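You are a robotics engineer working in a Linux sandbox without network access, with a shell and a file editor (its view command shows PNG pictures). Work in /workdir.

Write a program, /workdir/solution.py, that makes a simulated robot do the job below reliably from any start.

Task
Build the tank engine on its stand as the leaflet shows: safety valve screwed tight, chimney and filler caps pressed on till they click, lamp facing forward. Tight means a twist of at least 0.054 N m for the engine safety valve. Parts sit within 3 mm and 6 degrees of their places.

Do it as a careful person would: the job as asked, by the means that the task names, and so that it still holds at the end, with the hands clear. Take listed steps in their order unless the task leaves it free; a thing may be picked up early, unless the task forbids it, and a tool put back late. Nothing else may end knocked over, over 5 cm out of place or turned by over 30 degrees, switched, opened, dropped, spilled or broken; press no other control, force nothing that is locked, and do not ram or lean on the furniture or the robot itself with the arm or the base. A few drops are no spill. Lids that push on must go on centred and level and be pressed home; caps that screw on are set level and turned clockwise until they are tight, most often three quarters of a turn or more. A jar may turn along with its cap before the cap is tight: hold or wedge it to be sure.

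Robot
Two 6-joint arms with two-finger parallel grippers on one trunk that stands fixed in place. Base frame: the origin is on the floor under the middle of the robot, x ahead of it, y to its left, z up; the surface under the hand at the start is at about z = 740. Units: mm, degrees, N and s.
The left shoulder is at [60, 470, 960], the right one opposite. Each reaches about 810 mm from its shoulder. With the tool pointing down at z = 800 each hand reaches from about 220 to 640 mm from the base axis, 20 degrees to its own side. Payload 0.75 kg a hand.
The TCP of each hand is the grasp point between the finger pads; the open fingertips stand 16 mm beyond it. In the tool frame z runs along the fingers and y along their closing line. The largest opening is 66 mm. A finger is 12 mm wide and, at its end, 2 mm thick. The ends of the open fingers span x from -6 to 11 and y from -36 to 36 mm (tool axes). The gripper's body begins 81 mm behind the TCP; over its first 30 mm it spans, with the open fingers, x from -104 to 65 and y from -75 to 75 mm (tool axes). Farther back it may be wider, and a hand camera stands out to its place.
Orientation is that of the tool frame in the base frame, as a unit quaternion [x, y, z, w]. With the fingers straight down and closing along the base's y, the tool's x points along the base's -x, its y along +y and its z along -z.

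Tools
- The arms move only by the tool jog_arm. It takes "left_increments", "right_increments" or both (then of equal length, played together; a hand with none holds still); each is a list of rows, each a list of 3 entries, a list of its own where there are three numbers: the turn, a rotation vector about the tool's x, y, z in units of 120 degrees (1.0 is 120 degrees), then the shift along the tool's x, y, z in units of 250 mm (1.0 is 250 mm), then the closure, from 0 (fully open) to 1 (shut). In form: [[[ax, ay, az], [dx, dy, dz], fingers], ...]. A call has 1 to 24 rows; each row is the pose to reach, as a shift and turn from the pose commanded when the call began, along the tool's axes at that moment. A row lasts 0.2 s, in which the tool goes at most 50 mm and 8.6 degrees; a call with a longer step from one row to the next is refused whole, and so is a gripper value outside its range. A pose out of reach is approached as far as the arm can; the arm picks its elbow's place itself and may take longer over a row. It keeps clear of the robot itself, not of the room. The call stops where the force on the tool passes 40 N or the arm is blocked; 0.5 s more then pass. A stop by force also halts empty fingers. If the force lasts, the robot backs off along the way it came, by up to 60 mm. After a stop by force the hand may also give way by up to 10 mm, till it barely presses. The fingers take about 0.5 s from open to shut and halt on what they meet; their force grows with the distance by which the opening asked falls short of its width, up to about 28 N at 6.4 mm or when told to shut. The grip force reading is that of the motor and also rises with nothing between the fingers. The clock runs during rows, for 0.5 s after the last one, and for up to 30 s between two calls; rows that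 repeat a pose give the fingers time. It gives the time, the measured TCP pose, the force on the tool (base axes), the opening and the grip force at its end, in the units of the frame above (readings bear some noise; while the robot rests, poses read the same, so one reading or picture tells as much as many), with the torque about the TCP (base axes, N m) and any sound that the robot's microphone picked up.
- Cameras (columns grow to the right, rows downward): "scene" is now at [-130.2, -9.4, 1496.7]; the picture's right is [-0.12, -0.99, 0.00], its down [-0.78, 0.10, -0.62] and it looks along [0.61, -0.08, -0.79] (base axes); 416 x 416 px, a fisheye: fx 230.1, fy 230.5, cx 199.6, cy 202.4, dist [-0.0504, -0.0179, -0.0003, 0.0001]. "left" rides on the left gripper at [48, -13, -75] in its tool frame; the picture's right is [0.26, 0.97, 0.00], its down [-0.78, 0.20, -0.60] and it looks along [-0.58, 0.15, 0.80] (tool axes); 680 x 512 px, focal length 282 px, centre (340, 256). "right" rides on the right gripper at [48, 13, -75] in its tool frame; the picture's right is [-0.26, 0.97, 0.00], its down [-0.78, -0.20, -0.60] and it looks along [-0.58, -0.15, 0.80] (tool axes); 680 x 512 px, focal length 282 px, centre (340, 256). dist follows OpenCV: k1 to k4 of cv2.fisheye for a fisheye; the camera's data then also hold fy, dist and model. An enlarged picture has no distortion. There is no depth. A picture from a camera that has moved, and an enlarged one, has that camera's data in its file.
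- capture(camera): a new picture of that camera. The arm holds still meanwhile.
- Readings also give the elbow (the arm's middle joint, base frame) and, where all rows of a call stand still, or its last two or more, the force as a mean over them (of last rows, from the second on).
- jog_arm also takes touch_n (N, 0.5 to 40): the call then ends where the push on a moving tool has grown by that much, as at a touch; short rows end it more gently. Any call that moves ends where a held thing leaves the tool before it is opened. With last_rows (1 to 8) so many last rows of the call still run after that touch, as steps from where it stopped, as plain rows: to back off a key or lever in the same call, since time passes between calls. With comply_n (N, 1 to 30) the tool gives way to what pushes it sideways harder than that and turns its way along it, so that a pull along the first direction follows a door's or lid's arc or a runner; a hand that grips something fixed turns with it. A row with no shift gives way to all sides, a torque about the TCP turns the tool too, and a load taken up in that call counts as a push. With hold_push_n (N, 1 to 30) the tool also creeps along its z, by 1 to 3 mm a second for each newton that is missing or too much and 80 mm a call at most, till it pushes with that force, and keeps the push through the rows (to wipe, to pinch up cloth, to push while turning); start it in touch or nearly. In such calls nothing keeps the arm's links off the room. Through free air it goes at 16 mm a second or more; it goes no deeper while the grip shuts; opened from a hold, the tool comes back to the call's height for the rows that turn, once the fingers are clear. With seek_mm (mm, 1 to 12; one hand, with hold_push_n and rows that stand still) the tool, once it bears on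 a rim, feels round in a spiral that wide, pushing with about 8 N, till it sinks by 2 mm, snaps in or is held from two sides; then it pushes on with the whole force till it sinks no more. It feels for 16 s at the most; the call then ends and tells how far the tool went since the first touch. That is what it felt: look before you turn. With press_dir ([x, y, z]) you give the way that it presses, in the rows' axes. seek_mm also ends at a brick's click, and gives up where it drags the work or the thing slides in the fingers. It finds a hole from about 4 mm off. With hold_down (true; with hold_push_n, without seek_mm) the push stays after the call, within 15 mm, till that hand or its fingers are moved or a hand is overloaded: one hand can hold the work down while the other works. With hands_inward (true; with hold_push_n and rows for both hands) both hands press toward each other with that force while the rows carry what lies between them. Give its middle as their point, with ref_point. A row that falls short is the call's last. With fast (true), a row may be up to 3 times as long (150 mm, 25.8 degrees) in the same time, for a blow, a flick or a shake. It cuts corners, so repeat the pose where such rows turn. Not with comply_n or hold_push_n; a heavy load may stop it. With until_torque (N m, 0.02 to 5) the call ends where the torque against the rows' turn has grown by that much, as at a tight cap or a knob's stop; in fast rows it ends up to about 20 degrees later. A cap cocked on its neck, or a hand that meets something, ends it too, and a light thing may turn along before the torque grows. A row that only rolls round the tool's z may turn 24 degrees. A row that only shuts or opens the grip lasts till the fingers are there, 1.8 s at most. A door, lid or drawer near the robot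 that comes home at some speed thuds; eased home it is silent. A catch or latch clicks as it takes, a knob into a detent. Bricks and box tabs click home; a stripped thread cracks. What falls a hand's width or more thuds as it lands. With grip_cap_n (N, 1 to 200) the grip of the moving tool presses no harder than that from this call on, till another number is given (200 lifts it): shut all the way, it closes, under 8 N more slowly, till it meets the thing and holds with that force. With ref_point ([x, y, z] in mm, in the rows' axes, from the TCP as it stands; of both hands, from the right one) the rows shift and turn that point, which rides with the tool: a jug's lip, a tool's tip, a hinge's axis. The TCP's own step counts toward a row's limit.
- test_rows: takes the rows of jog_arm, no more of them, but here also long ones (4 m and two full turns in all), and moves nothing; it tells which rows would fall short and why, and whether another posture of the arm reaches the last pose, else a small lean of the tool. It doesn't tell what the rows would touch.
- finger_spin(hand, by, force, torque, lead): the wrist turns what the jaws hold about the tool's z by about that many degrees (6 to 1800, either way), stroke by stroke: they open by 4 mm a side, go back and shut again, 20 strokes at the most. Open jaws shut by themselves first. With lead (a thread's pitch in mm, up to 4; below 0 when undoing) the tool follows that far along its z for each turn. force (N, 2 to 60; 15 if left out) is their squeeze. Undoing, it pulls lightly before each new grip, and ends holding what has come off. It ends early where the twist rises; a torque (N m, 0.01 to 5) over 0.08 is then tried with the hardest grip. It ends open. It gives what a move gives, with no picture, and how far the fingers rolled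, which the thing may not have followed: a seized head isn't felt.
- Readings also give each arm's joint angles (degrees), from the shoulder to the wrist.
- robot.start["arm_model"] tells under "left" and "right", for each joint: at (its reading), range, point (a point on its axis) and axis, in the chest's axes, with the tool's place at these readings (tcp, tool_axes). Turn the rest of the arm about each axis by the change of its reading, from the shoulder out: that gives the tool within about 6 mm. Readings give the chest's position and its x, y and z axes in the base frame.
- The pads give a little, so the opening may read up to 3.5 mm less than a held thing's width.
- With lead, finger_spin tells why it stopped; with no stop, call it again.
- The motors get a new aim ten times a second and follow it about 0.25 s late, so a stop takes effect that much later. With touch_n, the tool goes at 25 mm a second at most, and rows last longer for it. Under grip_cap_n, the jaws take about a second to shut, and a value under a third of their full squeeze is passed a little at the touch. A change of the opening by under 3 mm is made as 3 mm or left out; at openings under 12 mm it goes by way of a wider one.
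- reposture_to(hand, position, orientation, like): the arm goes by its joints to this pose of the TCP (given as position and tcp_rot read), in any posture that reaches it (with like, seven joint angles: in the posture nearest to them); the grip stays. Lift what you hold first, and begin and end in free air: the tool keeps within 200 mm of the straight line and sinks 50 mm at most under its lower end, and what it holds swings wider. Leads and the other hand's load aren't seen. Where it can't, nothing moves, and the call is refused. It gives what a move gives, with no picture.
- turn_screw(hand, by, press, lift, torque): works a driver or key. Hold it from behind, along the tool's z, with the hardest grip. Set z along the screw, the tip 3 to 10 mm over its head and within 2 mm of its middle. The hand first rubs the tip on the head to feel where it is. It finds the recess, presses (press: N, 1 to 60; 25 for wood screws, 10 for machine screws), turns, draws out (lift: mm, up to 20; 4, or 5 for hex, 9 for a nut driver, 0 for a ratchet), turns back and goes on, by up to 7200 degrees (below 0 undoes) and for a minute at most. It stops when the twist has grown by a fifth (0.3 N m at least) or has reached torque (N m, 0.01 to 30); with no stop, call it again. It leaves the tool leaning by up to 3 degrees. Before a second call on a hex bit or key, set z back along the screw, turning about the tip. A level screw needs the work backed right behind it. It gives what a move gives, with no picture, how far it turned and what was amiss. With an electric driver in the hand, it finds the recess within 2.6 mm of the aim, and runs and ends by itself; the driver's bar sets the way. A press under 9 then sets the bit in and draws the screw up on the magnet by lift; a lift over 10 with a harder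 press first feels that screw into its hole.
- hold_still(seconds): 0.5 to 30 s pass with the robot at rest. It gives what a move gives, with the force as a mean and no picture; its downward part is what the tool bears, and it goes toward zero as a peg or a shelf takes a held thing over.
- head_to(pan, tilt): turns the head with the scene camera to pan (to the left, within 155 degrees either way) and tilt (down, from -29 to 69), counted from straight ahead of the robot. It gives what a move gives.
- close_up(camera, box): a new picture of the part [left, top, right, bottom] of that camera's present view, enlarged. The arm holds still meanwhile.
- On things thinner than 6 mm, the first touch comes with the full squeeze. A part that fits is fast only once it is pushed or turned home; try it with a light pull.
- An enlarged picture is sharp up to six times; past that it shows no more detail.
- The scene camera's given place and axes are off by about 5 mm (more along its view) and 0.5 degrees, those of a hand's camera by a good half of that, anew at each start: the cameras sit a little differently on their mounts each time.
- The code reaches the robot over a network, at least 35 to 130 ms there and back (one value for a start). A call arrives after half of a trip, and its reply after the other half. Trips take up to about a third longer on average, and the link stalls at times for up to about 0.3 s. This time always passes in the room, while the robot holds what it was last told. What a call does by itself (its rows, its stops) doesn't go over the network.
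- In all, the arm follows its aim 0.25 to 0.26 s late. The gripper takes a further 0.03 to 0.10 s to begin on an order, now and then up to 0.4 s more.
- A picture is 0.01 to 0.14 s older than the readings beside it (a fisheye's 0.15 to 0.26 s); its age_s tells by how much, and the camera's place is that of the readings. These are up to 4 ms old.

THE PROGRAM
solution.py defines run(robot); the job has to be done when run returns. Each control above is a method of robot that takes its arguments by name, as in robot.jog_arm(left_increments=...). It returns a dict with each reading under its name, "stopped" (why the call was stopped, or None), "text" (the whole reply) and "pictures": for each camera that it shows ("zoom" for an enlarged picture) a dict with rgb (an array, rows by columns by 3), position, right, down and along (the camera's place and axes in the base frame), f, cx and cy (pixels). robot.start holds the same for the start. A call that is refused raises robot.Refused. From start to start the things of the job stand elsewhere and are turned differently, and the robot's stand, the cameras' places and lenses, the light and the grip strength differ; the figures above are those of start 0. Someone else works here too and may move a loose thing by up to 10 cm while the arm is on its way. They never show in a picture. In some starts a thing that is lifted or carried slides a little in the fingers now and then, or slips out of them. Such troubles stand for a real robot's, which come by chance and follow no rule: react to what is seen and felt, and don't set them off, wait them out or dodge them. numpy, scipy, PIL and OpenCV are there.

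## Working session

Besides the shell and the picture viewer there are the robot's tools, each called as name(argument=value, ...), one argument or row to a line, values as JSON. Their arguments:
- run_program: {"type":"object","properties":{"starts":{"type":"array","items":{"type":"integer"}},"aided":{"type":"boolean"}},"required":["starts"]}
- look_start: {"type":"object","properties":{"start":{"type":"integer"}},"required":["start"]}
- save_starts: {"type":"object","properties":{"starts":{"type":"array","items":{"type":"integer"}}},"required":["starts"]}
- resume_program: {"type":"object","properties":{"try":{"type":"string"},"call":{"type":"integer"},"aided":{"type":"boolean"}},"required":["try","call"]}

Start 0 reads:
time_s: 0.0
left_position: [353.3, 21.1, 983.6]
left_tcp_rot: [0.001, 1.0, 0.005, -0.004]
left_force: [-0.2, 0.2, -0.5]
left_ft_torque: [-0.03, -0.02, -0.02]
left_width: 66.0
left_grip_force: 0.1
left_joint angles: [56.8, 40.8, 0.0, 42.4, 0.1, 97.6, 56.6]
left_elbow: [192.2, 268.1, 1147.9]
right_position: [465.4, -326.1, 987.6]
right_tcp_rot: [-0.001, 1.0, -0.002, -0.004]
right_force: [1.5, -0.6, -1.0]
right_ft_torque: [0.03, -0.01, 0.03]
right_width: 66.0
right_grip_force: 0.0
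right_joint angles: [19.6, 15.2, 0.0, 83.7, 0.0, 81.7, 19.4]
right_elbow: [188.0, -423.8, 1233.8]
chest position: [-0.0, -0.0, 960.1]
chest axes: [[1.0, 0.0, 0.0], [0.0, 1.0, 0.0], [0.0, 0.0, 1.0]]
head pan, tilt: [-7.0, 52.0]
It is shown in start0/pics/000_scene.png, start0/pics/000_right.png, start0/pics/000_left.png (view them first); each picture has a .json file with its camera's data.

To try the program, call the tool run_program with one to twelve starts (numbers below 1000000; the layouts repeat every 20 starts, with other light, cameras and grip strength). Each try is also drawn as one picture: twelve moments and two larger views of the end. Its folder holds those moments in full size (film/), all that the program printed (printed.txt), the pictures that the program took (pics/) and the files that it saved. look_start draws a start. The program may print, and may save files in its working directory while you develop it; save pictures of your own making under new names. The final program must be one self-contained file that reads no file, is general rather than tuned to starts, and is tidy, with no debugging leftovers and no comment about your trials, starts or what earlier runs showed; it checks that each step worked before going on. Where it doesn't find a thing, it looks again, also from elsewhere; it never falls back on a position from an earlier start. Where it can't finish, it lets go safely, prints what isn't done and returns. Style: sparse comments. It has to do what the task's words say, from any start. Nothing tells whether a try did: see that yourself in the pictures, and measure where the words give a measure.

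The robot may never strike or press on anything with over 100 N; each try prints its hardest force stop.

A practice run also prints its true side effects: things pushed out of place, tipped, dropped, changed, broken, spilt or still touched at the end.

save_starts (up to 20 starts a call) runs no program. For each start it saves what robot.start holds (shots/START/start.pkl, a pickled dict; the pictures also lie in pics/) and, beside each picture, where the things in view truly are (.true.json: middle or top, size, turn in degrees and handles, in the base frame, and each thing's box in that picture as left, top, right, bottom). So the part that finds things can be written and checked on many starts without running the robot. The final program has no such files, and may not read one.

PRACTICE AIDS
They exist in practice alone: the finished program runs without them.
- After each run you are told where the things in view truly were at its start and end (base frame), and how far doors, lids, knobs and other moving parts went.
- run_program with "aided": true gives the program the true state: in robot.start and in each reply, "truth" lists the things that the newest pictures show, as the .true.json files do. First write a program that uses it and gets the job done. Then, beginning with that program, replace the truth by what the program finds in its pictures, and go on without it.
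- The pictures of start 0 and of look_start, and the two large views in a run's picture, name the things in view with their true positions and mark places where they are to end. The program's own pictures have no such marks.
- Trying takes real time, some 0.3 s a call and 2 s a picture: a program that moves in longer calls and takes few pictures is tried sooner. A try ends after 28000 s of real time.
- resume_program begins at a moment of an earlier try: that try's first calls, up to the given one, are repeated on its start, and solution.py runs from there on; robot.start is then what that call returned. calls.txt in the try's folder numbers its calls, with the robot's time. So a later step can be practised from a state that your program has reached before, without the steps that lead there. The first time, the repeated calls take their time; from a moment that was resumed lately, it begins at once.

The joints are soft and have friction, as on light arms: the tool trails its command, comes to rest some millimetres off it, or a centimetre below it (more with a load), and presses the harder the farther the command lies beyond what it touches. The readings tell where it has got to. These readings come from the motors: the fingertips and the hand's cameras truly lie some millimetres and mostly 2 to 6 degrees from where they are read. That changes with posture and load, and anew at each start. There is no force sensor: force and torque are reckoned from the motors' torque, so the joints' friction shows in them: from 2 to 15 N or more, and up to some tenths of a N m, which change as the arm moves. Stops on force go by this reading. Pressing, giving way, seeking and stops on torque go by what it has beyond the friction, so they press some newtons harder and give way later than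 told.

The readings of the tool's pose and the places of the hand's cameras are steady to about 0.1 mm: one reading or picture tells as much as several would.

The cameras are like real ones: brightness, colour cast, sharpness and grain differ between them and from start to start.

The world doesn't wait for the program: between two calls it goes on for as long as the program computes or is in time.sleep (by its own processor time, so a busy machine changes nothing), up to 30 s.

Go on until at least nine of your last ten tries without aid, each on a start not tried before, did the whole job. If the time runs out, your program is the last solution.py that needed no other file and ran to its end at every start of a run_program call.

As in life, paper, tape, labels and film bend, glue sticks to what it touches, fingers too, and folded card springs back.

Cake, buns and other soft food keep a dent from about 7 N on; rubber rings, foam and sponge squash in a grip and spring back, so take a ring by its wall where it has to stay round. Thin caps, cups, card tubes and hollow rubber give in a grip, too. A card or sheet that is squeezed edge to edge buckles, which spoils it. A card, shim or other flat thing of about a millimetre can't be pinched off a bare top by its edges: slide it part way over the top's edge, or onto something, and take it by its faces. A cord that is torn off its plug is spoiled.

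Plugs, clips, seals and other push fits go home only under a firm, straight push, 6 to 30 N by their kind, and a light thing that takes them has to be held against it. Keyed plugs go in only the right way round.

```bash
cd /workdir; ls -laR . | head -50; cat start0/pics/*.json; nproc; free -g; python3 -c "import cv2, scipy, numpy; print(cv2.__version__, scipy.__version__, numpy.__version__)"
```

```text
.:
total 16
drwxr-xr-x  4 agent agent 4096 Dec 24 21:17 .
drwxr-xr-x 22 root  root  4096 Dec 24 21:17 ..
drwxr-xr-x  2 agent agent 4096 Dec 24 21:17 pics
drwxr-xr-x  3 agent agent 4096 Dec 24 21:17 start0

./pics:
total 8
drwxr-xr-x 2 agent agent 4096 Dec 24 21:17 .
drwxr-xr-x 4 agent agent 4096 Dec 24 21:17 ..

./start0:
total 12
drwxr-xr-x 3 agent agent 4096 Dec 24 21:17 .
drwxr-xr-x 4 agent agent 4096 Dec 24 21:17 ..
drwxr-xr-x 2 agent agent 4096 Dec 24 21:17 pics

./start0/pics:
total 1148
drwxr-xr-x 2 agent agent   4096 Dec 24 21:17 .
drwxr-xr-x 3 agent agent   4096 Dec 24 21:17 ..
-rw-r--r-- 1 agent agent    193 Jan  1  1970 000_left.json
-rw-r--r-- 1 agent agent 436781 Jan  1  1970 000_left.png
-rw-r--r-- 1 agent agent    198 Jan  1  1970 000_right.json
-rw-r--r-- 1 agent agent 456137 Jan  1  1970 000_right.png
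-rw-r--r-- 1 agent agent    275 Jan  1  1970 000_scene.json
-rw-r--r-- 1 agent agent 257449 Jan  1  1970 000_scene.png
{"position": [305.4, 8.7, 1058.2], "right": [-0.2532, 0.9673, 0.0132], "down": [0.7808, 0.1963, 0.5932], "along": [0.5712, 0.1604, -0.805], "f": 281.8, "cx": 340.0, "cy": 256.0, "age_s": 0.037}{"position": [417.5, -313.4, 1063.1], "right": [0.2545, 0.967, -0.0063], "down": [0.7811, -0.2017, 0.5908], "along": [0.5702, -0.1553, -0.8067], "f": 281.8, "cx": 340.0, "cy": 256.0, "age_s": 0.028}{"position": [-130.2, -9.4, 1496.7], "right": [-0.1218, -0.9926, 0.0], "down": [-0.7816, 0.0959, -0.6163], "along": [0.6117, -0.0751, -0.7875], "f": 230.1, "cx": 199.6, "cy": 202.4, "fy": 230.5, "dist": [-0.0504, -0.0179, -0.0003, 0.0001], "model": "fisheye", "age_s": 0.241}2
               total        used        free      shared  buff/cache   available
Mem:               3           0           3           0           0           3
Swap:              0           0           0
4.12.0 1.16.1 2.3.5
```

View /workdir/start0/pics/000_scene.png

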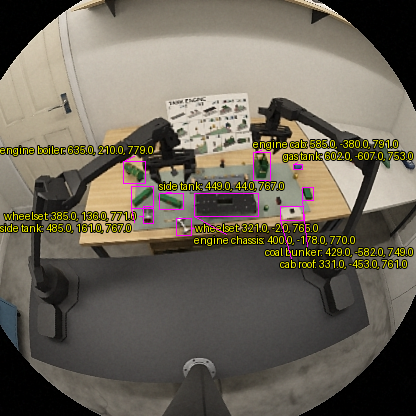

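View /workdir/start0/pics/000_right.png

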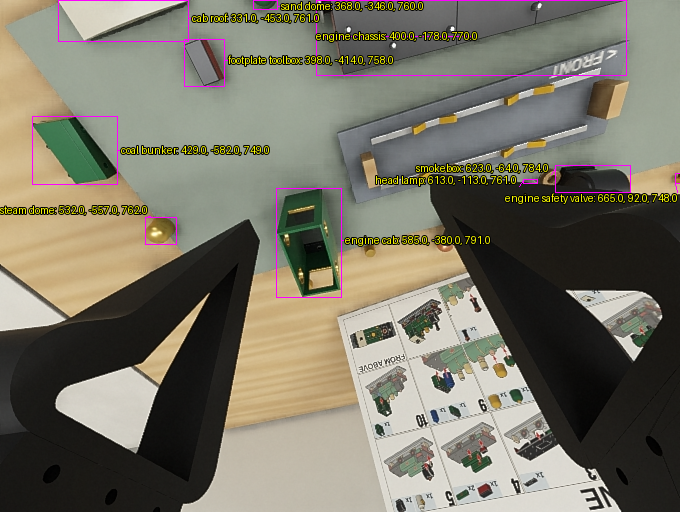

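View /workdir/start0/pics/000_left.png

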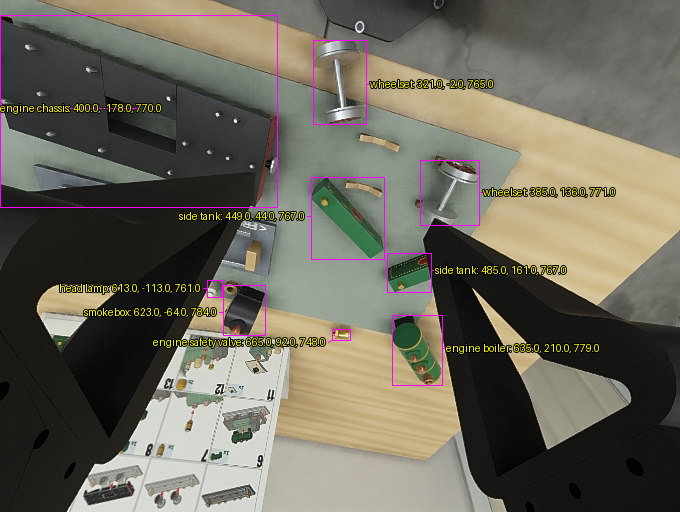

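save_starts(
  starts=[0,1,2,3,4,5,6,7,8,9,10,11,12,13,14,15,16,17,18,19],
)

```text
shots/0: start.pkl, pics/000_scene.true.json, pics/000_right.true.json, pics/000_left.true.json
shots/1: start.pkl, pics/000_scene.true.json, pics/000_right.true.json, pics/000_left.true.json
shots/2: start.pkl, pics/000_scene.true.json, pics/000_right.true.json, pics/000_left.true.json
shots/3: start.pkl, pics/000_scene.true.json, pics/000_right.true.json, pics/000_left.true.json
shots/4: start.pkl, pics/000_scene.true.json, pics/000_right.true.json, pics/000_left.true.json
shots/5: start.pkl, pics/000_scene.true.json, pics/000_right.true.json, pics/000_left.true.json
shots/6: start.pkl, pics/000_scene.true.json, pics/000_right.true.json, pics/000_left.true.json
shots/7: start.pkl, pics/000_scene.true.json, pics/000_right.true.json, pics/000_left.true.json
shots/8: start.pkl, pics/000_scene.true.json, pics/000_right.true.json, pics/000_left.true.json
shots/9: start.pkl, pics/000_scene.true.json, pics/000_right.true.json, pics/000_left.true.json
shots/10: start.pkl, pics/000_scene.true.json, pics/000_right.true.json, pics/000_left.true.json
shots/11: start.pkl, pics/000_scene.true.json, pics/000_right.true.json, pics/000_left.true.json
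shots/12: start.pkl, pics/000_scene.true.json, pics/000_right.true.json, pics/000_left.true.json
shots/13: start.pkl, pics/000_scene.true.json, pics/000_right.true.json, pics/000_left.true.json
shots/14: start.pkl, pics/000_scene.true.json, pics/000_right.true.json, pics/000_left.true.json
shots/15: start.pkl, pics/000_scene.true.json, pics/000_right.true.json, pics/000_left.true.json
shots/16: start.pkl, pics/000_scene.true.json, pics/000_right.true.json, pics/000_left.true.json
shots/17: start.pkl, pics/000_scene.true.json, pics/000_right.true.json, pics/000_left.true.json
shots/18: start.pkl, pics/000_scene.true.json, pics/000_right.true.json, pics/000_left.true.json
shots/19: start.pkl, pics/000_scene.true.json, pics/000_right.true.json, pics/000_left.true.json
```

```bash
cd /workdir; ls -R shots | head -30; cat shots/0/pics/*true.json; python3 -c "
import pickle
d=pickle.load(open('shots/0/start.pkl','rb'))
for k,v in d.items():
    if k!='pictures': print(k, ':', v)
print({k:list(v.keys()) for k,v in d['pictures'].items()})
"
```

```text
shots:
0
1
10
11
12
13
14
15
16
17
18
19
2
3
4
5
6
7
8
9

shots/0:
pics
start.pkl

shots/0/pics:
000_left.json
000_left.png
000_left.true.json
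{"time_s": 0.0, "things": [{"name": "wheelset", "centre": [385.0, 136.0, 771.0], "size": [42.0, 57.0, 42.0], "yaw": -90.0, "tilt": 3, "foot_top_z": [749.0, 793.0], "box": [420, 160, 479, 225]}, {"name": "wheelset", "centre": [321.0, -2.0, 765.0], "size": [42.0, 57.0, 42.0], "yaw": -65.0, "tilt": 13, "foot_top_z": [738.0, 792.0], "box": [313, 40, 366, 124]}, {"name": "engine chassis", "centre": [400.0, -178.0, 770.0], "size": [260.0, 92.0, 42.0], "yaw": -94.0, "tilt": 0, "foot_top_z": [749.0, 791.0], "box": [0, 15, 277, 207]}, {"name": "side tank", "centre": [449.0, 44.0, 767.0], "size": [105.0, 21.0, 36.0], "yaw": 57.0, "tilt": 0, "foot_top_z": [749.0, 785.0], "box": [311, 177, 384, 259]}, {"name": "side tank", "centre": [485.0, 161.0, 767.0], "size": [105.0, 21.0, 36.0], "yaw": 134.0, "tilt": 0, "foot_top_z": [749.0, 785.0], "box": [387, 253, 431, 292]}, {"name": "smokebox", "centre": [623.0, -64.0, 784.0], "size": [41.0, 48.0, 71.0], "yaw": 78.0, "tilt": 0, "foot_top_z": [749.0, 820.0], "box": [223, 285, 265, 335]}, {"name": "engine boiler", "centre": [635.0, 210.0, 779.0], "size": [114.0, 42.0, 67.0], "yaw": 43.0, "tilt": 6, "foot_top_z": [740.0, 818.0], "box": [392, 315, 442, 385]}, {"name": "gas tank", "centre": [602.0, -607.0, 753.0], "size": [26.0, 26.0, 49.0], "yaw": 178.0, "tilt": 90, "foot_top_z": [735.0, 771.0]}, {"name": "engine cab", "centre": [585.0, -380.0, 791.0], "size": [45.0, 88.0, 84.0], "yaw": -94.0, "tilt": 0, "foot_top_z": [749.0, 833.0]}, {"name": "coal bunker", "centre": [429.0, -582.0, 749.0], "size": [19.0, 60.0, 36.0], "yaw": 82.0, "tilt": 90, "foot_top_z": [740.0, 759.0]}, {"name": "cab roof", "centre": [331.0, -453.0, 761.0], "size": [53.0, 96.0, 25.0], "yaw": 179.0, "tilt": 0, "foot_top_z": [749.0, 774.0]}, {"name": "steam dome", "centre":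 [532.0, -557.0, 762.0], "size": [25.0, 25.0, 27.0], "yaw": -95.0, "tilt": 0, "foot_top_z": [749.0, 776.0]}, {"name": "sand dome", "centre": [368.0, -346.0, 760.0], "size": [21.0, 21.0, 23.0], "yaw": -92.0, "tilt": 0, "foot_top_z": [749.0, 772.0]}, {"name": "head lamp", "centre": [613.0, -113.0, 761.0], "size": [14.0, 14.0, 25.0], "yaw": 154.0, "tilt": 0, "foot_top_z": [749.0, 774.0], "box": [207, 280, 222, 297]}, {"name": "footplate toolbox", "centre": [398.0, -414.0, 758.0], "size": [31.0, 16.0, 18.0], "yaw": -180.0, "tilt": 0, "foot_top_z": [749.0, 767.0]}, {"name": "engine safety valve", "centre": [665.0, 92.0, 748.0], "size": [17.0, 16.0, 31.0], "yaw": -167.0, "tilt": 90, "foot_top_z": [740.0, 756.0], "box": [332, 329, 350, 340]}]}{"time_s": 0.0, "things": [{"name": "wheelset", "centre": [385.0, 136.0, 771.0], "size": [42.0, 57.0, 42.0], "yaw": -90.0, "tilt": 3, "foot_top_z": [749.0, 793.0]}, {"name": "wheelset", "centre": [321.0, -2.0, 765.0], "size": [42.0, 57.0, 42.0], "yaw": -65.0, "tilt": 13, "foot_top_z": [738.0, 792.0]}, {"name": "engine chassis", "centre": [400.0, -178.0, 770.0], "size": [260.0, 92.0, 42.0], "yaw": -94.0, "tilt": 0, "foot_top_z": [749.0, 791.0], "box": [316, 0, 626, 75]}, {"name": "side tank", "centre": [449.0, 44.0, 767.0], "size": [105.0, 21.0, 36.0], "yaw": 57.0, "tilt": 0, "foot_top_z": [749.0, 785.0]}, {"name": "side tank", "centre": [485.0, 161.0, 767.0], "size": [105.0, 21.0, 36.0], "yaw": 134.0, "tilt": 0, "foot_top_z": [749.0, 785.0]}, {"name": "smokebox", "centre": [623.0, -64.0, 784.0], "size": [41.0, 48.0, 71.0], "yaw": 78.0, "tilt": 0, "foot_top_z": [749.0, 820.0], "box": [555, 165, 630, 192]}, {"name": "engine boiler", "centre": [635.0, 210.0, 779.0], "size": [114.0, 42.0, 67.0], "yaw": 43.0, "tilt": 6, "foot_top_z": [740.0, 818.0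]}, {"name": "gas tank", "centre": [602.0, -607.0, 753.0], "size": [26.0, 26.0, 49.0], "yaw": 178.0, "tilt": 90, "foot_top_z": [735.0, 771.0]}, {"name": "engine cab", "centre": [585.0, -380.0, 791.0], "size": [45.0, 88.0, 84.0], "yaw": -94.0, "tilt": 0, "foot_top_z": [749.0, 833.0], "box": [276, 188, 341, 297]}, {"name": "coal bunker", "centre": [429.0, -582.0, 749.0], "size": [19.0, 60.0, 36.0], "yaw": 82.0, "tilt": 90, "foot_top_z": [740.0, 759.0], "box": [32, 116, 117, 184]}, {"name": "cab roof", "centre": [331.0, -453.0, 761.0], "size": [53.0, 96.0, 25.0], "yaw": 179.0, "tilt": 0, "foot_top_z": [749.0, 774.0], "box": [58, 0, 188, 41]}, {"name": "steam dome", "centre": [532.0, -557.0, 762.0], "size": [25.0, 25.0, 27.0], "yaw": -95.0, "tilt": 0, "foot_top_z": [749.0, 776.0], "box": [145, 217, 176, 244]}, {"name": "sand dome", "centre": [368.0, -346.0, 760.0], "size": [21.0, 21.0, 23.0], "yaw": -92.0, "tilt": 0, "foot_top_z": [749.0, 772.0], "box": [253, 0, 277, 9]}, {"name": "head lamp", "centre": [613.0, -113.0, 761.0], "size": [14.0, 14.0, 25.0], "yaw": 154.0, "tilt": 0, "foot_top_z": [749.0, 774.0], "box": [523, 179, 537, 183]}, {"name": "footplate toolbox", "centre": [398.0, -414.0, 758.0], "size": [31.0, 16.0, 18.0], "yaw": -180.0, "tilt": 0, "foot_top_z": [749.0, 767.0], "box": [184, 39, 224, 86]}, {"name": "engine safety valve", "centre": [665.0, 92.0, 748.0], "size": [17.0, 16.0, 31.0], "yaw": -167.0, "tilt": 90, "foot_top_z": [740.0, 756.0], "box": [675, 173, 680, 183]}]}{"time_s": 0.0, "things": [{"name": "wheelset", "centre": [385.0, 136.0, 771.0], "size": [42.0, 57.0, 42.0], "yaw": -90.0, "tilt": 3, "foot_top_z": [749.0, 793.0], "box": [143, 206, 153, 223]}, {"name": "wheelset", "centre": [321.0, -2.0, 765.0], "size": [42.0, 57.0, 42.0], "yaw": -65.0, "tilt":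 13, "foot_top_z": [738.0, 792.0], "box": [176, 218, 191, 235]}, {"name": "engine chassis", "centre": [400.0, -178.0, 770.0], "size": [260.0, 92.0, 42.0], "yaw": -94.0, "tilt": 0, "foot_top_z": [749.0, 791.0], "box": [194, 193, 258, 216]}, {"name": "side tank", "centre": [449.0, 44.0, 767.0], "size": [105.0, 21.0, 36.0], "yaw": 57.0, "tilt": 0, "foot_top_z": [749.0, 785.0], "box": [159, 193, 183, 209]}, {"name": "side tank", "centre": [485.0, 161.0, 767.0], "size": [105.0, 21.0, 36.0], "yaw": 134.0, "tilt": 0, "foot_top_z": [749.0, 785.0], "box": [131, 186, 153, 208]}, {"name": "smokebox", "centre": [623.0, -64.0, 784.0], "size": [41.0, 48.0, 71.0], "yaw": 78.0, "tilt": 0, "foot_top_z": [749.0, 820.0]}, {"name": "engine boiler", "centre": [635.0, 210.0, 779.0], "size": [114.0, 42.0, 67.0], "yaw": 43.0, "tilt": 6, "foot_top_z": [740.0, 818.0], "box": [123, 161, 145, 183]}, {"name": "gas tank", "centre": [602.0, -607.0, 753.0], "size": [26.0, 26.0, 49.0], "yaw": 178.0, "tilt": 90, "foot_top_z": [735.0, 771.0], "box": [293, 164, 302, 169]}, {"name": "engine cab", "centre": [585.0, -380.0, 791.0], "size": [45.0, 88.0, 84.0], "yaw": -94.0, "tilt": 0, "foot_top_z": [749.0, 833.0], "box": [253, 152, 270, 180]}, {"name": "coal bunker", "centre": [429.0, -582.0, 749.0], "size": [19.0, 60.0, 36.0], "yaw": 82.0, "tilt": 90, "foot_top_z": [740.0, 759.0], "box": [302, 187, 313, 200]}, {"name": "cab roof", "centre": [331.0, -453.0, 761.0], "size": [53.0, 96.0, 25.0], "yaw": 179.0, "tilt": 0, "foot_top_z": [749.0, 774.0], "box": [280, 206, 303, 220]}, {"name": "steam dome", "centre": [532.0, -557.0, 762.0], "size": [25.0, 25.0, 27.0], "yaw": -95.0, "tilt": 0, "foot_top_z": [749.0, 776.0]}, {"name": "sand dome", "centre": [368.0, -346.0, 760.0], "size": [21.0, 21.0, 23.0], "yaw": -92.0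, "tilt": 0, "foot_top_z": [749.0, 772.0]}, {"name": "head lamp", "centre": [613.0, -113.0, 761.0], "size": [14.0, 14.0, 25.0], "yaw": 154.0, "tilt": 0, "foot_top_z": [749.0, 774.0]}, {"name": "footplate toolbox", "centre": [398.0, -414.0, 758.0], "size": [31.0, 16.0, 18.0], "yaw": -180.0, "tilt": 0, "foot_top_z": [749.0, 767.0]}, {"name": "engine safety valve", "centre": [665.0, 92.0, 748.0], "size": [17.0, 16.0, 31.0], "yaw": -167.0, "tilt": 90, "foot_top_z": [740.0, 756.0]}]}stopped : None
text : time_s: 0.0
left_position: [353.3, 21.1, 983.6]
left_tcp_rot: [0.001, 1.0, 0.005, -0.004]
left_force: [-0.2, 0.2, -0.5]
left_ft_torque: [-0.03, -0.02, -0.02]
left_width: 66.0
left_grip_force: 0.1
left_joint angles: [56.8, 40.8, 0.0, 42.4, 0.1, 97.6, 56.6]
left_elbow: [192.2, 268.1, 1147.9]
right_position: [465.4, -326.1, 987.6]
right_tcp_rot: [-0.001, 1.0, -0.002, -0.004]
right_force: [1.5, -0.6, -1.0]
right_ft_torque: [0.03, -0.01, 0.03]
right_width: 66.0
right_grip_force: 0.0
right_joint angles: [19.6, 15.2, 0.0, 83.7, 0.0, 81.7, 19.4]
right_elbow: [188.0, -423.8, 1233.8]
chest position: [-0.0, -0.0, 960.1]
chest axes: [[1.0, 0.0, 0.0], [0.0, 1.0, 0.0], [0.0, 0.0, 1.0]]
head pan, tilt: [-7.0, 52.0]
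time_s : 0.0
left_position : [353.3, 21.1, 983.6]
left_tcp_rot : [0.001, 1.0, 0.005, -0.004]
left_force : [-0.2, 0.2, -0.5]
left_ft_torque : [-0.03, -0.02, -0.02]
left_width : 66.0
left_grip_force : 0.1
left_joint angles : [56.8, 40.8, 0.0, 42.4, 0.1, 97.6, 56.6]
left_elbow : [192.2, 268.1, 1147.9]
right_position : [465.4, -326.1, 987.6]
right_tcp_rot : [-0.001, 1.0, -0.002, -0.004]
right_force : [1.5, -0.6, -1.0]
right_ft_torque : [0.03, -0.01, 0.03]
right_width : 66.0
right_grip_force : 0.0
right_joint angles : [19.6, 15.2, 0.0, 83.7, 0.0, 81.7, 19.4]
right_elbow : [188.0, -423.8, 1233.8]
chest position : [-0.0, -0.0, 960.1]
chest axes : [[1.0, 0.0, 0.0], [0.0, 1.0, 0.0], [0.0, 0.0, 1.0]]
head pan, tilt : [-7.0, 52.0]
arm_model : {'left': {'at': [56.83, 40.81, 0.0, 42.43, 0.05, 97.57, 56.65], 'range': [[-175.0, 175.0], [-104.0, 70.0], [0.0, 0.0], [2.0, 178.0], [-175.0, 175.0], [-105.0, 126.0], [-175.0, 175.0]], 'point': [[60.0, 470.0, -48.0], [60.0, 470.0, 0.0], [60.0, 470.0, 0.0], [191.9, 268.2, 188.1], [300.6, 101.9, 211.7], [354.9, 18.8, 223.5], [354.0, 20.0, 118.7]], 'axis': [[0.0, 0.0, -1.0], [0.8371, 0.5471, 0.0], [0.0, 0.0, 0.0], [0.8371, 0.5471, 0.0], [-0.5433, 0.8312, -0.1177], [0.8371, 0.547, -0.0009], [0.0085, -0.0113, 0.9999]], 'slides': [False, False, False, False, False, False, False], 'tcp': [353.3, 21.0, 23.7], 'tool_axes': [[-1.0, 0.0024, 0.0077], [0.0025, 0.9999, 0.0113], [-0.0077, 0.0113, -0.9999]]}, 'right': {'at': [19.56, 15.19, 0.0, 83.75, -0.04, 81.66, 19.41], 'range': [[-175.0, 175.0], [-104.0, 70.0], [0.0, 0.0], [2.0, 178.0], [-175.0, 175.0], [-105.0, 126.0], [-175.0, 175.0]], 'point': [[60.0, -470.0, -48.1], [60.0, -470.0, 0.0], [60.0, -470.0, 0.0], [188.2, -424.5, 273.9], [374.4, -358.3, 242.9], [467.5, -325.2, 227.3], [466.5, -325.7, 122.6]],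 'axis': [[0.0, 0.0, 1.0], [-0.3348, 0.9423, 0.0], [0.0, 0.0, 0.0], [-0.3348, 0.9423, 0.0], [0.9309, 0.3307, -0.1553], [-0.3349, 0.9423, -0.0007], [-0.0095, -0.0042, -0.9999]], 'slides': [False, False, False, False, False, False, False], 'tcp': [465.6, -326.1, 27.6], 'tool_axes': [[-1.0, -0.0018, 0.0087], [-0.0019, 1.0, -0.0041], [-0.0087, -0.0042, -1.0]]}}
{'scene': ['position', 'right', 'down', 'along', 'f', 'cx', 'cy', 'fy', 'dist', 'model', 'age_s', 'rgb'], 'right': ['position', 'right', 'down', 'along', 'f', 'cx', 'cy', 'age_s', 'rgb'], 'left': ['position', 'right', 'down', 'along', 'f', 'cx', 'cy', 'age_s', 'rgb']}
```

```bash
cd /workdir; cat > solution.py <<'EOF'
import numpy as np
def run(robot):
    r = robot.close_up(camera="scene", box=[160, 85, 260, 165])
    print(r["text"])
    r = robot.close_up(camera="scene", box=[110, 130, 230, 250])
    r = robot.close_up(camera="scene", box=[210, 130, 330, 250])
    r = robot.close_up(camera="right", box=[330, 280, 680, 512])
    r = robot.close_up(camera="right", box=[330, 40, 640, 210])
    print({k:(v if k!='rgb' else v.shape) for k,v in r["pictures"]["zoom"].items()})
    print(dir(robot))
EOF
```

```text
(no output)
```

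run_program(
  starts=[0],
  aided=true,
)

```text
start 0: the program ran to its end; ended at 1 s after 5 calls; force stops 0; side effects: none; picture: runs/002_start0/film.png
truly, at the start (base frame, mm): wheelset middle [385.0, 136.0, 771.0], turned -90.0 degrees; wheelset middle [321.0, -2.0, 765.0], turned -65.0 degrees; engine chassis middle [400.0, -178.0, 770.0], turned -94.0 degrees; side tank middle [449.0, 44.0, 767.0], turned 57.0 degrees; side tank middle [485.0, 161.0, 767.0], turned 134.0 degrees; smokebox middle [623.0, -64.0, 784.0], turned 78.0 degrees; engine boiler middle [635.0, 210.0, 779.0], turned 43.0 degrees; gas tank middle [602.0, -607.0, 753.0], turned 178.0 degrees; engine cab middle [585.0, -380.0, 791.0], turned -94.0 degrees; coal bunker middle [429.0, -582.0, 749.0], turned 82.0 degrees; cab roof middle [331.0, -453.0, 761.0], turned 179.0 degrees; steam dome middle [532.0, -557.0, 762.0], turned -95.0 degrees; sand dome middle [368.0, -346.0, 760.0], turned -92.0 degrees; head lamp middle [613.0, -113.0, 761.0], turned 154.0 degrees; footplate toolbox middle [398.0, -414.0, 758.0], turned -180.0 degrees; engine safety valve middle [665.0, 92.0, 748.0], turned -167.0 degrees
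truly, at the end (base frame, mm): wheelset middle [385.0, 136.0, 771.0], turned -90.0 degrees; wheelset middle [321.0, -2.0, 765.0], turned -65.0 degrees; engine chassis middle [400.0, -178.0, 770.0], turned -94.0 degrees; side tank middle [449.0, 44.0, 767.0], turned 57.0 degrees; side tank middle [485.0, 161.0, 767.0], turned 134.0 degrees; smokebox middle [623.0, -64.0, 784.0], turned 78.0 degrees; engine boiler middle [635.0, 210.0, 779.0], turned 43.0 degrees; gas tank middle [602.0, -607.0, 753.0], turned 178.0 degrees; engine cab middle [585.0, -380.0, 791.0], turned -94.0 degrees; coal bunker middle [429.0, -582.0, 749.0], turned 82.0 degrees; cab roof middle [331.0, -453.0, 761.0], turned 179.0 degrees; steam dome middle [532.0, -557.0, 762.0], turned -95.0 degrees; sand dome middle [368.0, -346.0, 760.0], turned -92.0 degrees; head lamp middle [613.0, -113.0, 761.0], turned 154.0 degrees; footplate toolbox middle [398.0, -414.0, 758.0], turned -180.0 degrees; engine safety valve middle [665.0, 92.0, 748.0], turned -167.0 degrees
3.63 times; it has an f, cx and cy of its own
{'position': array([ 417.6, -313.4, 1063.1]), 'right': array([ 0.2545,  0.967 , -0.0063]), 'down': array([ 0.7811, -0.2017,  0.5908]), 'along': array([ 0.5702, -0.1553, -0.8067]), 'f': 618.1, 'cx': 21.9, 'cy': 543.4, 'age_s': 0.037, 'rgb': (512, 680, 3)}
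['Refused', '__class__', '__delattr__', '__dict__', '__dir__', '__doc__', '__eq__', '__firstlineno__', '__format__', '__ge__', '__getattr__', '__getattribute__', '__getstate__', '__gt__', '__hash__', '__init__', '__init_subclass__', '__le__', '__lt__', '__module__', '__ne__', '__new__', '__reduce__', '__reduce_ex__', '__repr__', '__setattr__', '__sizeof__', '__static_attributes__', '__str__', '__subclasshook__', '__weakref__', '_answer', '_n', 'start']
```

```bash
cd /workdir; ls -R runs; cat runs/002_start0/printed.txt runs/002_start0/calls.txt
```

```text
runs:
002_start0

runs/002_start0:
calls.txt
film
film.png
pics
printed.txt
solution.py

runs/002_start0/film:
00_0s.png
01_0s.png
02_0s.png
03_0s.png
04_0s.png
05_0s.png
06_1s.png
07_1s.png
08_1s.png
09_1s.png
10_1s.png
11_1s.png

runs/002_start0/pics:
000_left.json
000_left.png
000_right.json
000_right.png
000_scene.json
000_scene.png
001_zoom.json
001_zoom.png
002_zoom.json
002_zoom.png
003_zoom.json
003_zoom.png
004_zoom.json
004_zoom.png
005_zoom.json
005_zoom.png
3.63 times; it has an f, cx and cy of its own
{'position': array([ 417.6, -313.4, 1063.1]), 'right': array([ 0.2545,  0.967 , -0.0063]), 'down': array([ 0.7811, -0.2017,  0.5908]), 'along': array([ 0.5702, -0.1553, -0.8067]), 'f': 618.1, 'cx': 21.9, 'cy': 543.4, 'age_s': 0.037, 'rgb': (512, 680, 3)}
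['Refused', '__class__', '__delattr__', '__dict__', '__dir__', '__doc__', '__eq__', '__firstlineno__', '__format__', '__ge__', '__getattr__', '__getattribute__', '__getstate__', '__gt__', '__hash__', '__init__', '__init_subclass__', '__le__', '__lt__', '__module__', '__ne__', '__new__', '__reduce__', '__reduce_ex__', '__repr__', '__setattr__', '__sizeof__', '__static_attributes__', '__str__', '__subclasshook__', '__weakref__', '_answer', '_n', 'start']
1 0.1 s close_up
2 0.3 s close_up
3 0.4 s close_up
4 0.6 s close_up
5 0.7 s close_up
```

View /workdir/runs/002_start0/film.png

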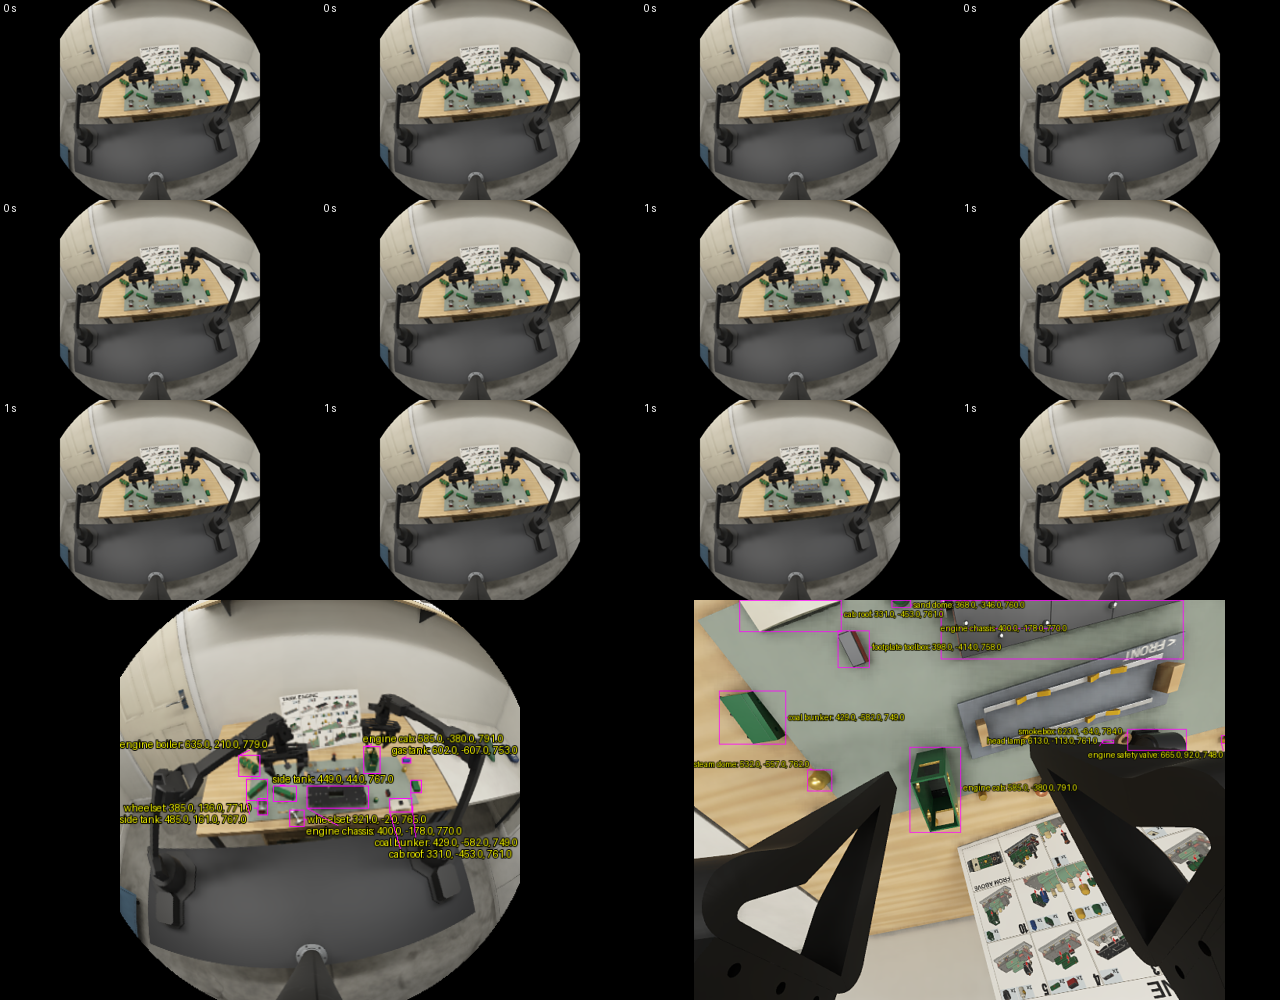

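View /workdir/runs/002_start0/pics/001_zoom.png

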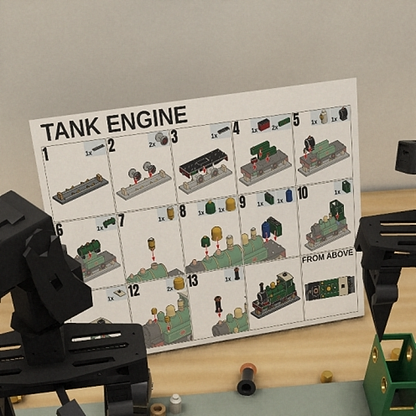

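View /workdir/runs/002_start0/pics/002_zoom.png

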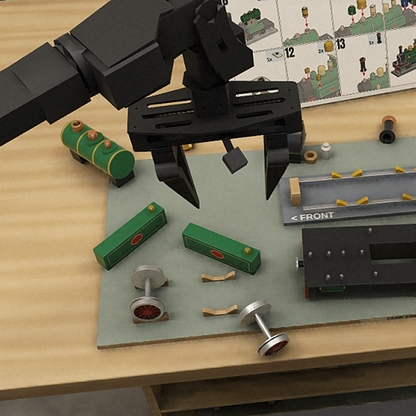

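View /workdir/runs/002_start0/pics/003_zoom.png

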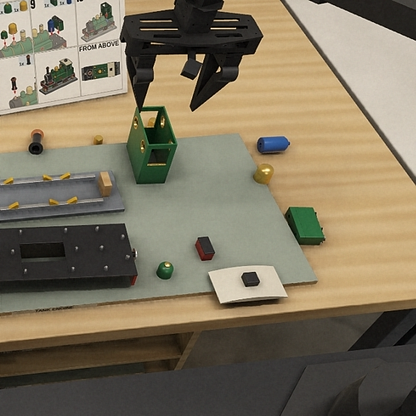

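View /workdir/runs/002_start0/pics/005_zoom.png

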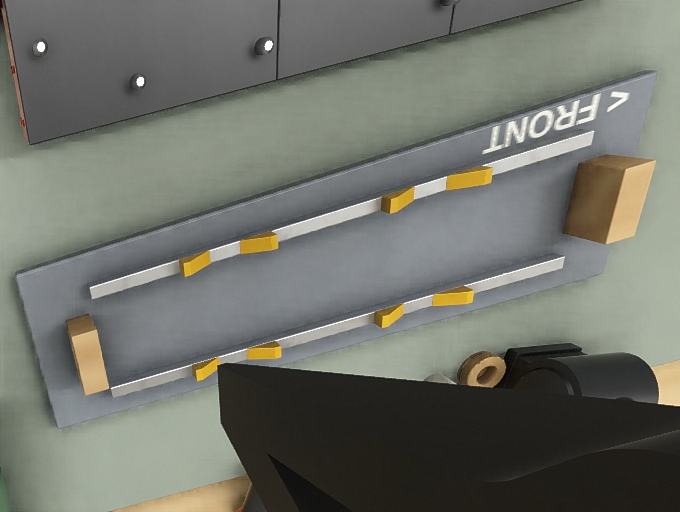

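```bash
cd /workdir; mkdir -p v; python3 -c "
import json
for s in range(20):
    t=json.load(open(f'shots/{s}/pics/000_scene.true.json'))['things']
    print('---',s)
    for o in t: print('  ',o['name'].ljust(20),[int(x) for x in o['centre']],[int(x) for x in o['size']],int(o['yaw']),o['tilt'],o['foot_top_z'], [k for k in o if k not in ('name','centre','size','yaw','tilt','foot_top_z','box')])
" | head -120
python3 -c "
import pickle,numpy as np,cv2
ims=[]
for s in range(20):
    d=pickle.load(open(f'shots/{s}/start.pkl','rb'))
    im=d['pictures']['scene']['rgb'][70:270,70:350]
    ims.append(cv2.resize(im,None,fx=1.5,fy=1.5,interpolation=cv2.INTER_CUBIC))
g=np.vstack([np.hstack(ims[i*4:i*4+4]) for i in range(5)])
cv2.imwrite('v/all.png',g[:,:,::-1])
"
```

```text
--- 0
   wheelset             [385, 136, 771] [42, 57, 42] -90 3 [749.0, 793.0] []
   wheelset             [321, -2, 765] [42, 57, 42] -65 13 [738.0, 792.0] []
   engine chassis       [400, -178, 770] [260, 92, 42] -94 0 [749.0, 791.0] []
   side tank            [449, 44, 767] [105, 21, 36] 57 0 [749.0, 785.0] []
   side tank            [485, 161, 767] [105, 21, 36] 134 0 [749.0, 785.0] []
   smokebox             [623, -64, 784] [41, 48, 71] 78 0 [749.0, 820.0] []
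   engine boiler        [635, 210, 779] [114, 42, 67] 43 6 [740.0, 818.0] []
   gas tank             [602, -607, 753] [26, 26, 49] 178 90 [735.0, 771.0] []
   engine cab           [585, -380, 791] [45, 88, 84] -94 0 [749.0, 833.0] []
   coal bunker          [429, -582, 749] [19, 60, 36] 82 90 [740.0, 759.0] []
   cab roof             [331, -453, 761] [53, 96, 25] 179 0 [749.0, 774.0] []
   steam dome           [532, -557, 762] [25, 25, 27] -95 0 [749.0, 776.0] []
   sand dome            [368, -346, 760] [21, 21, 23] -92 0 [749.0, 772.0] []
   head lamp            [613, -113, 761] [14, 14, 25] 154 0 [749.0, 774.0] []
   footplate toolbox    [398, -414, 758] [31, 16, 18] -180 0 [749.0, 767.0] []
   engine safety valve  [665, 92, 748] [17, 16, 31] -167 90 [740.0, 756.0] []
--- 1
   wheelset             [514, 319, 765] [42, 57, 42] 177 13 [738.0, 792.0] []
   wheelset             [327, 317, 765] [42, 57, 42] -139 13 [738.0, 792.0] []
   engine chassis       [400, -78, 770] [260, 92, 42] -94 0 [749.0, 791.0] []
   side tank            [460, 195, 767] [105, 21, 36] -90 0 [749.0, 785.0] []
   side tank            [387, 158, 767] [105, 21, 36] -102 0 [749.0, 785.0] []
   smokebox             [678, 195, 775] [41, 48, 71] 42 0 [740.0, 811.0] []
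   engine boiler        [590, 220, 782] [114, 42, 67] -94 0 [749.0, 816.0] []
   gas tank             [563, -382, 773] [26, 26, 49] -79 0 [749.0, 798.0] []
   engine cab           [774, -395, 782] [45, 88, 84] -29 0 [740.0, 824.0] []
   coal bunker          [373, -277, 767] [19, 60, 36] 178 0 [749.0, 785.0] []
   cab roof             [388, -466, 760] [53, 96, 25] 56 13 [737.0, 784.0] []
   steam dome           [513, -330, 762] [25, 25, 27] 101 0 [749.0, 776.0] []
   sand dome            [477, -417, 760] [21, 21, 23] 172 0 [749.0, 772.0] []
   footplate toolbox    [376, -362, 758] [31, 16, 18] -162 0 [749.0, 767.0] []
   engine safety valve  [654, 124, 748] [17, 16, 31] 3 90 [736.0, 759.0] []
   engine chimney       [626, -334, 759] [22, 22, 48] 116 87 [747.0, 771.0] []
--- 2
   wheelset             [397, 268, 770] [42, 57, 42] 169 14 [744.0, 796.0] []
   wheelset             [325, 411, 765] [42, 57, 42] -165 13 [738.0, 792.0] []
   engine chassis       [400, 22, 770] [260, 92, 42] -94 0 [749.0, 791.0] []
   side tank            [516, 233, 767] [105, 21, 36] -134 0 [749.0, 785.0] []
   side tank            [451, 408, 765] [105, 21, 36] 21 16 [740.0, 791.0] []
   smokebox             [608, 254, 784] [41, 48, 71] 56 0 [749.0, 820.0] []
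   engine boiler        [623, 389, 779] [114, 42, 67] 22 6 [740.0, 818.0] []
   gas tank             [685, -333, 753] [26, 26, 49] -92 90 [735.0, 771.0] []
   engine cab           [574, -173, 791] [45, 88, 84] -79 0 [749.0, 833.0] []
   coal bunker          [386, -376, 764] [19, 60, 36] 147 12 [740.0, 788.0] []
   cab roof             [347, -259, 761] [53, 96, 25] 97 0 [749.0, 774.0] []
   steam dome           [463, -375, 757] [25, 25, 27] -23 23 [738.0, 776.0] []
   sand dome            [528, -358, 760] [21, 21, 23] 160 0 [749.0, 772.0] []
   head lamp            [650, -141, 752] [14, 14, 25] 139 0 [740.0, 765.0] []
   footplate toolbox    [495, -306, 758] [31, 16, 18] -167 0 [749.0, 767.0] []
   engine safety valve  [653, 316, 748] [17, 16, 31] 177 90 [737.0, 759.0] []
--- 3
   wheelset             [403, 310, 770] [42, 57, 42] -47 7 [747.0, 794.0] []
   wheelset             [431, 20, 770] [42, 57, 42] -8 6 [747.0, 793.0] []
   engine chassis       [335, 33, 765] [260, 92, 42] 90 15 [733.0, 797.0] []
   side tank            [389, 253, 767] [105, 21, 36] -179 0 [749.0, 785.0] []
   side tank            [495, 339, 767] [105, 21, 36] 99 0 [749.0, 785.0] []
   smokebox             [695, 267, 775] [41, 48, 71] 122 0 [740.0, 811.0] []
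   engine boiler        [590, 270, 782] [114, 42, 67] -94 0 [749.0, 816.0] []
   gas tank             [665, -236, 764] [26, 26, 49] 61 0 [740.0, 789.0] []
   engine cab           [588, -259, 791] [45, 88, 84] 157 0 [749.0, 833.0] []
   coal bunker          [476, -215, 767] [19, 60, 36] -10 0 [749.0, 785.0] []
   cab roof             [354, -387, 761] [53, 96, 25] -143 0 [749.0, 774.0] []
   steam dome           [315, -272, 753] [25, 25, 27] -30 0 [740.0, 767.0] []
   sand dome            [297, -174, 750] [21, 21, 23] 68 129 [731.0, 768.0] []
   footplate toolbox    [417, -139, 758] [31, 16, 18] -179 0 [749.0, 767.0] []
   engine safety valve  [569, 152, 757] [17, 16, 31] -20 90 [748.0, 766.0] []
   engine chimney       [696, -140, 750] [22, 22, 48] 107 87 [737.0, 764.0] []
--- 4
   wheelset             [351, 159, 770] [42, 57, 42] -145 0 [749.0, 791.0] []
   wheelset             [484, 224, 770] [42, 57, 42] 176 0 [749.0, 791.0] []
   engine chassis       [313, -116, 770] [260, 92, 42] 97 0 [749.0, 791.0] []
   side tank            [468, 81, 767] [105, 21, 36] -171 0 [749.0, 785.0] []
   side tank            [375, 249, 767] [105, 21, 36] -167 0 [749.0, 785.0] []
   smokebox             [624, 25, 765] [41, 48, 71] -83 77 [734.0, 797.0] []
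   engine boiler        [585, 233, 779] [114, 42, 67] -15 6 [740.0, 818.0] []
   gas tank             [509, -487, 773] [26, 26, 49] -82 0 [749.0, 798.0] []
   engine cab           [713, -422, 782] [45, 88, 84] 37 0 [740.0, 824.0] []
   coal bunker          [400, -310, 767] [19, 60, 36] 100 0 [749.0, 785.0] []
   cab roof             [301, -395, 761] [53, 96, 25] 146 0 [749.0, 774.0] []
   steam dome           [444, -449, 762] [25, 25, 27] -152 0 [749.0, 776.0] []
   sand dome            [388, -377, 760] [21, 21, 23] 48 0 [749.0, 772.0] []
   footplate toolbox    [406, -189, 758] [31, 16, 18] 109 0 [749.0, 767.0] []
   engine safety valve  [609, -255, 748] [17, 16, 31] 162 90 [740.0, 756.0] []
   engine chimney       [618, -120, 750] [22, 22, 48] -59 87 [734.0, 766.0] []
--- 5
   wheelset             [288, 346, 765] [42, 57, 42] 82 17 [734.0, 795.0] []
   wheelset             [342, 253, 770] [42, 57, 42] 133 17 [744.0, 796.0] []
   engine chassis       [350, 72, 770] [260, 92, 42] -94 0 [749.0, 791.0] []
   side tank            [413, 291, 767] [105, 21, 36] -80 0 [749.0, 785.0] []
   side tank            [426, 419, 767] [105, 21, 36] 160 0 [749.0, 785.0] []
   smokebox             [575, 211, 784] [41, 48, 71] 11 0 [749.0, 820.0] []
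   engine boiler        [635, 451, 760] [114, 42, 67] 101 81 [734.0, 787.0] []
   gas tank             [698, -200, 764] [26, 26, 49] -112 0 [740.0, 789.0] []
   engine cab           [679, -287, 782] [45, 88, 84] 78 0 [740.0, 824.0] []
   coal bunker          [307, -116, 767] [19, 60, 36] 5 0 [749.0, 785.0] []
   cab roof             [300, -249, 761] [53, 96, 25] 7 0 [749.0, 774.0] []
   steam dome           [381, -209, 762] [25, 25, 27] 92 0 [749.0, 776.0] []
   sand dome            [374, -337, 750] [21, 21, 23] -44 129 [731.0, 768.0] []
   head lamp            [557, -134, 761] [14, 14, 25] 140 0 [749.0, 774.0] []
   footplate toolbox    [368, -136, 758] [31, 16, 18] -38 0 [749.0, 767.0] []
   engine safety valve  [601, 297, 751] [17, 16, 31] -92 58 [736.0, 766.0] []
--- 6
   wheelset             [292, 349, 770] [42, 57, 42] 153 26 [742.0, 798.0] []
   wheelset             [429, 213, 770] [42, 57, 42] -72 14 [745.0, 795.0] []
   engine chassis       [350, 22, 770] [260, 92, 42] -94 0 [749.0, 791.0] []
   side tank            [412, 408, 765] [105, 21, 36] 22 16 [740.0, 791.0] []
   side tank            [438, 304, 767] [105, 21, 36] 38 0 [749.0, 785.0] []
   smokebox             [640, 195, 764] [41, 48, 71] 117 81 [734.0, 793.0] []
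   engine boiler        [610, 331, 779] [114, 42, 67] -54 6 [740.0, 818.0] []
   gas tank             [553, -65, 773] [26, 26, 49] -94 0 [749.0, 798.0] []
   engine cab           [575, -343, 791] [45, 88, 84] -107 0 [749.0, 833.0] []
   coal bunker          [423, -180, 767] [19, 60, 36] -94 0 [749.0, 785.0] []
   cab roof             [399, -289, 761] [53, 96, 25] -87 0 [749.0, 774.0] []
   steam dome           [448, -349, 762] [25, 25, 27] 169 0 [749.0, 776.0] []
   sand dome            [365, -173, 760] [21, 21, 23] -138 0 [749.0, 772.0] []
   footplate toolbox    [303, -380, 748] [31, 16, 18] 29 89 [740.0, 756.0] []
   engine chimney       [527, -190, 759] [22, 22, 48] -51 87 [745.0, 773.0] []
   filler cap           [601, -138, 746] [15, 15, 13] 14 0 [740.0, 753.0] []
--- 7Traceback (most recent call last):
  File "<string>", line 6, in <module>
    for o in t: print('  ',o['name'].ljust(20),[int(x) for x in o['centre']],[int(x) for x in o['size']],int(o['yaw']),o['tilt'],o['foot_top_z'], [k for k in o if k not in ('name','centre','size','yaw','tilt','foot_top_z','box')])
                ~~~~~^^^^^^^^^^^^^^^^^^^^^^^^^^^^^^^^^^^^^^^^^^^^^^^^^^^^^^^^^^^^^^^^^^^^^^^^^^^^^^^^^^^^^^^^^^^^^^^^^^^^^^^^^^^^^^^^^^^^^^^^^^^^^^^^^^^^^^^^^^^^^^^^^^^^^^^^^^^^^^^^^^^^^^^^^^^^^^^^^^^^^^^^^^^^^^^^^^^^^^^^^^^^^^^^^
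BrokenPipeError: [Errno 32] Broken pipe
```

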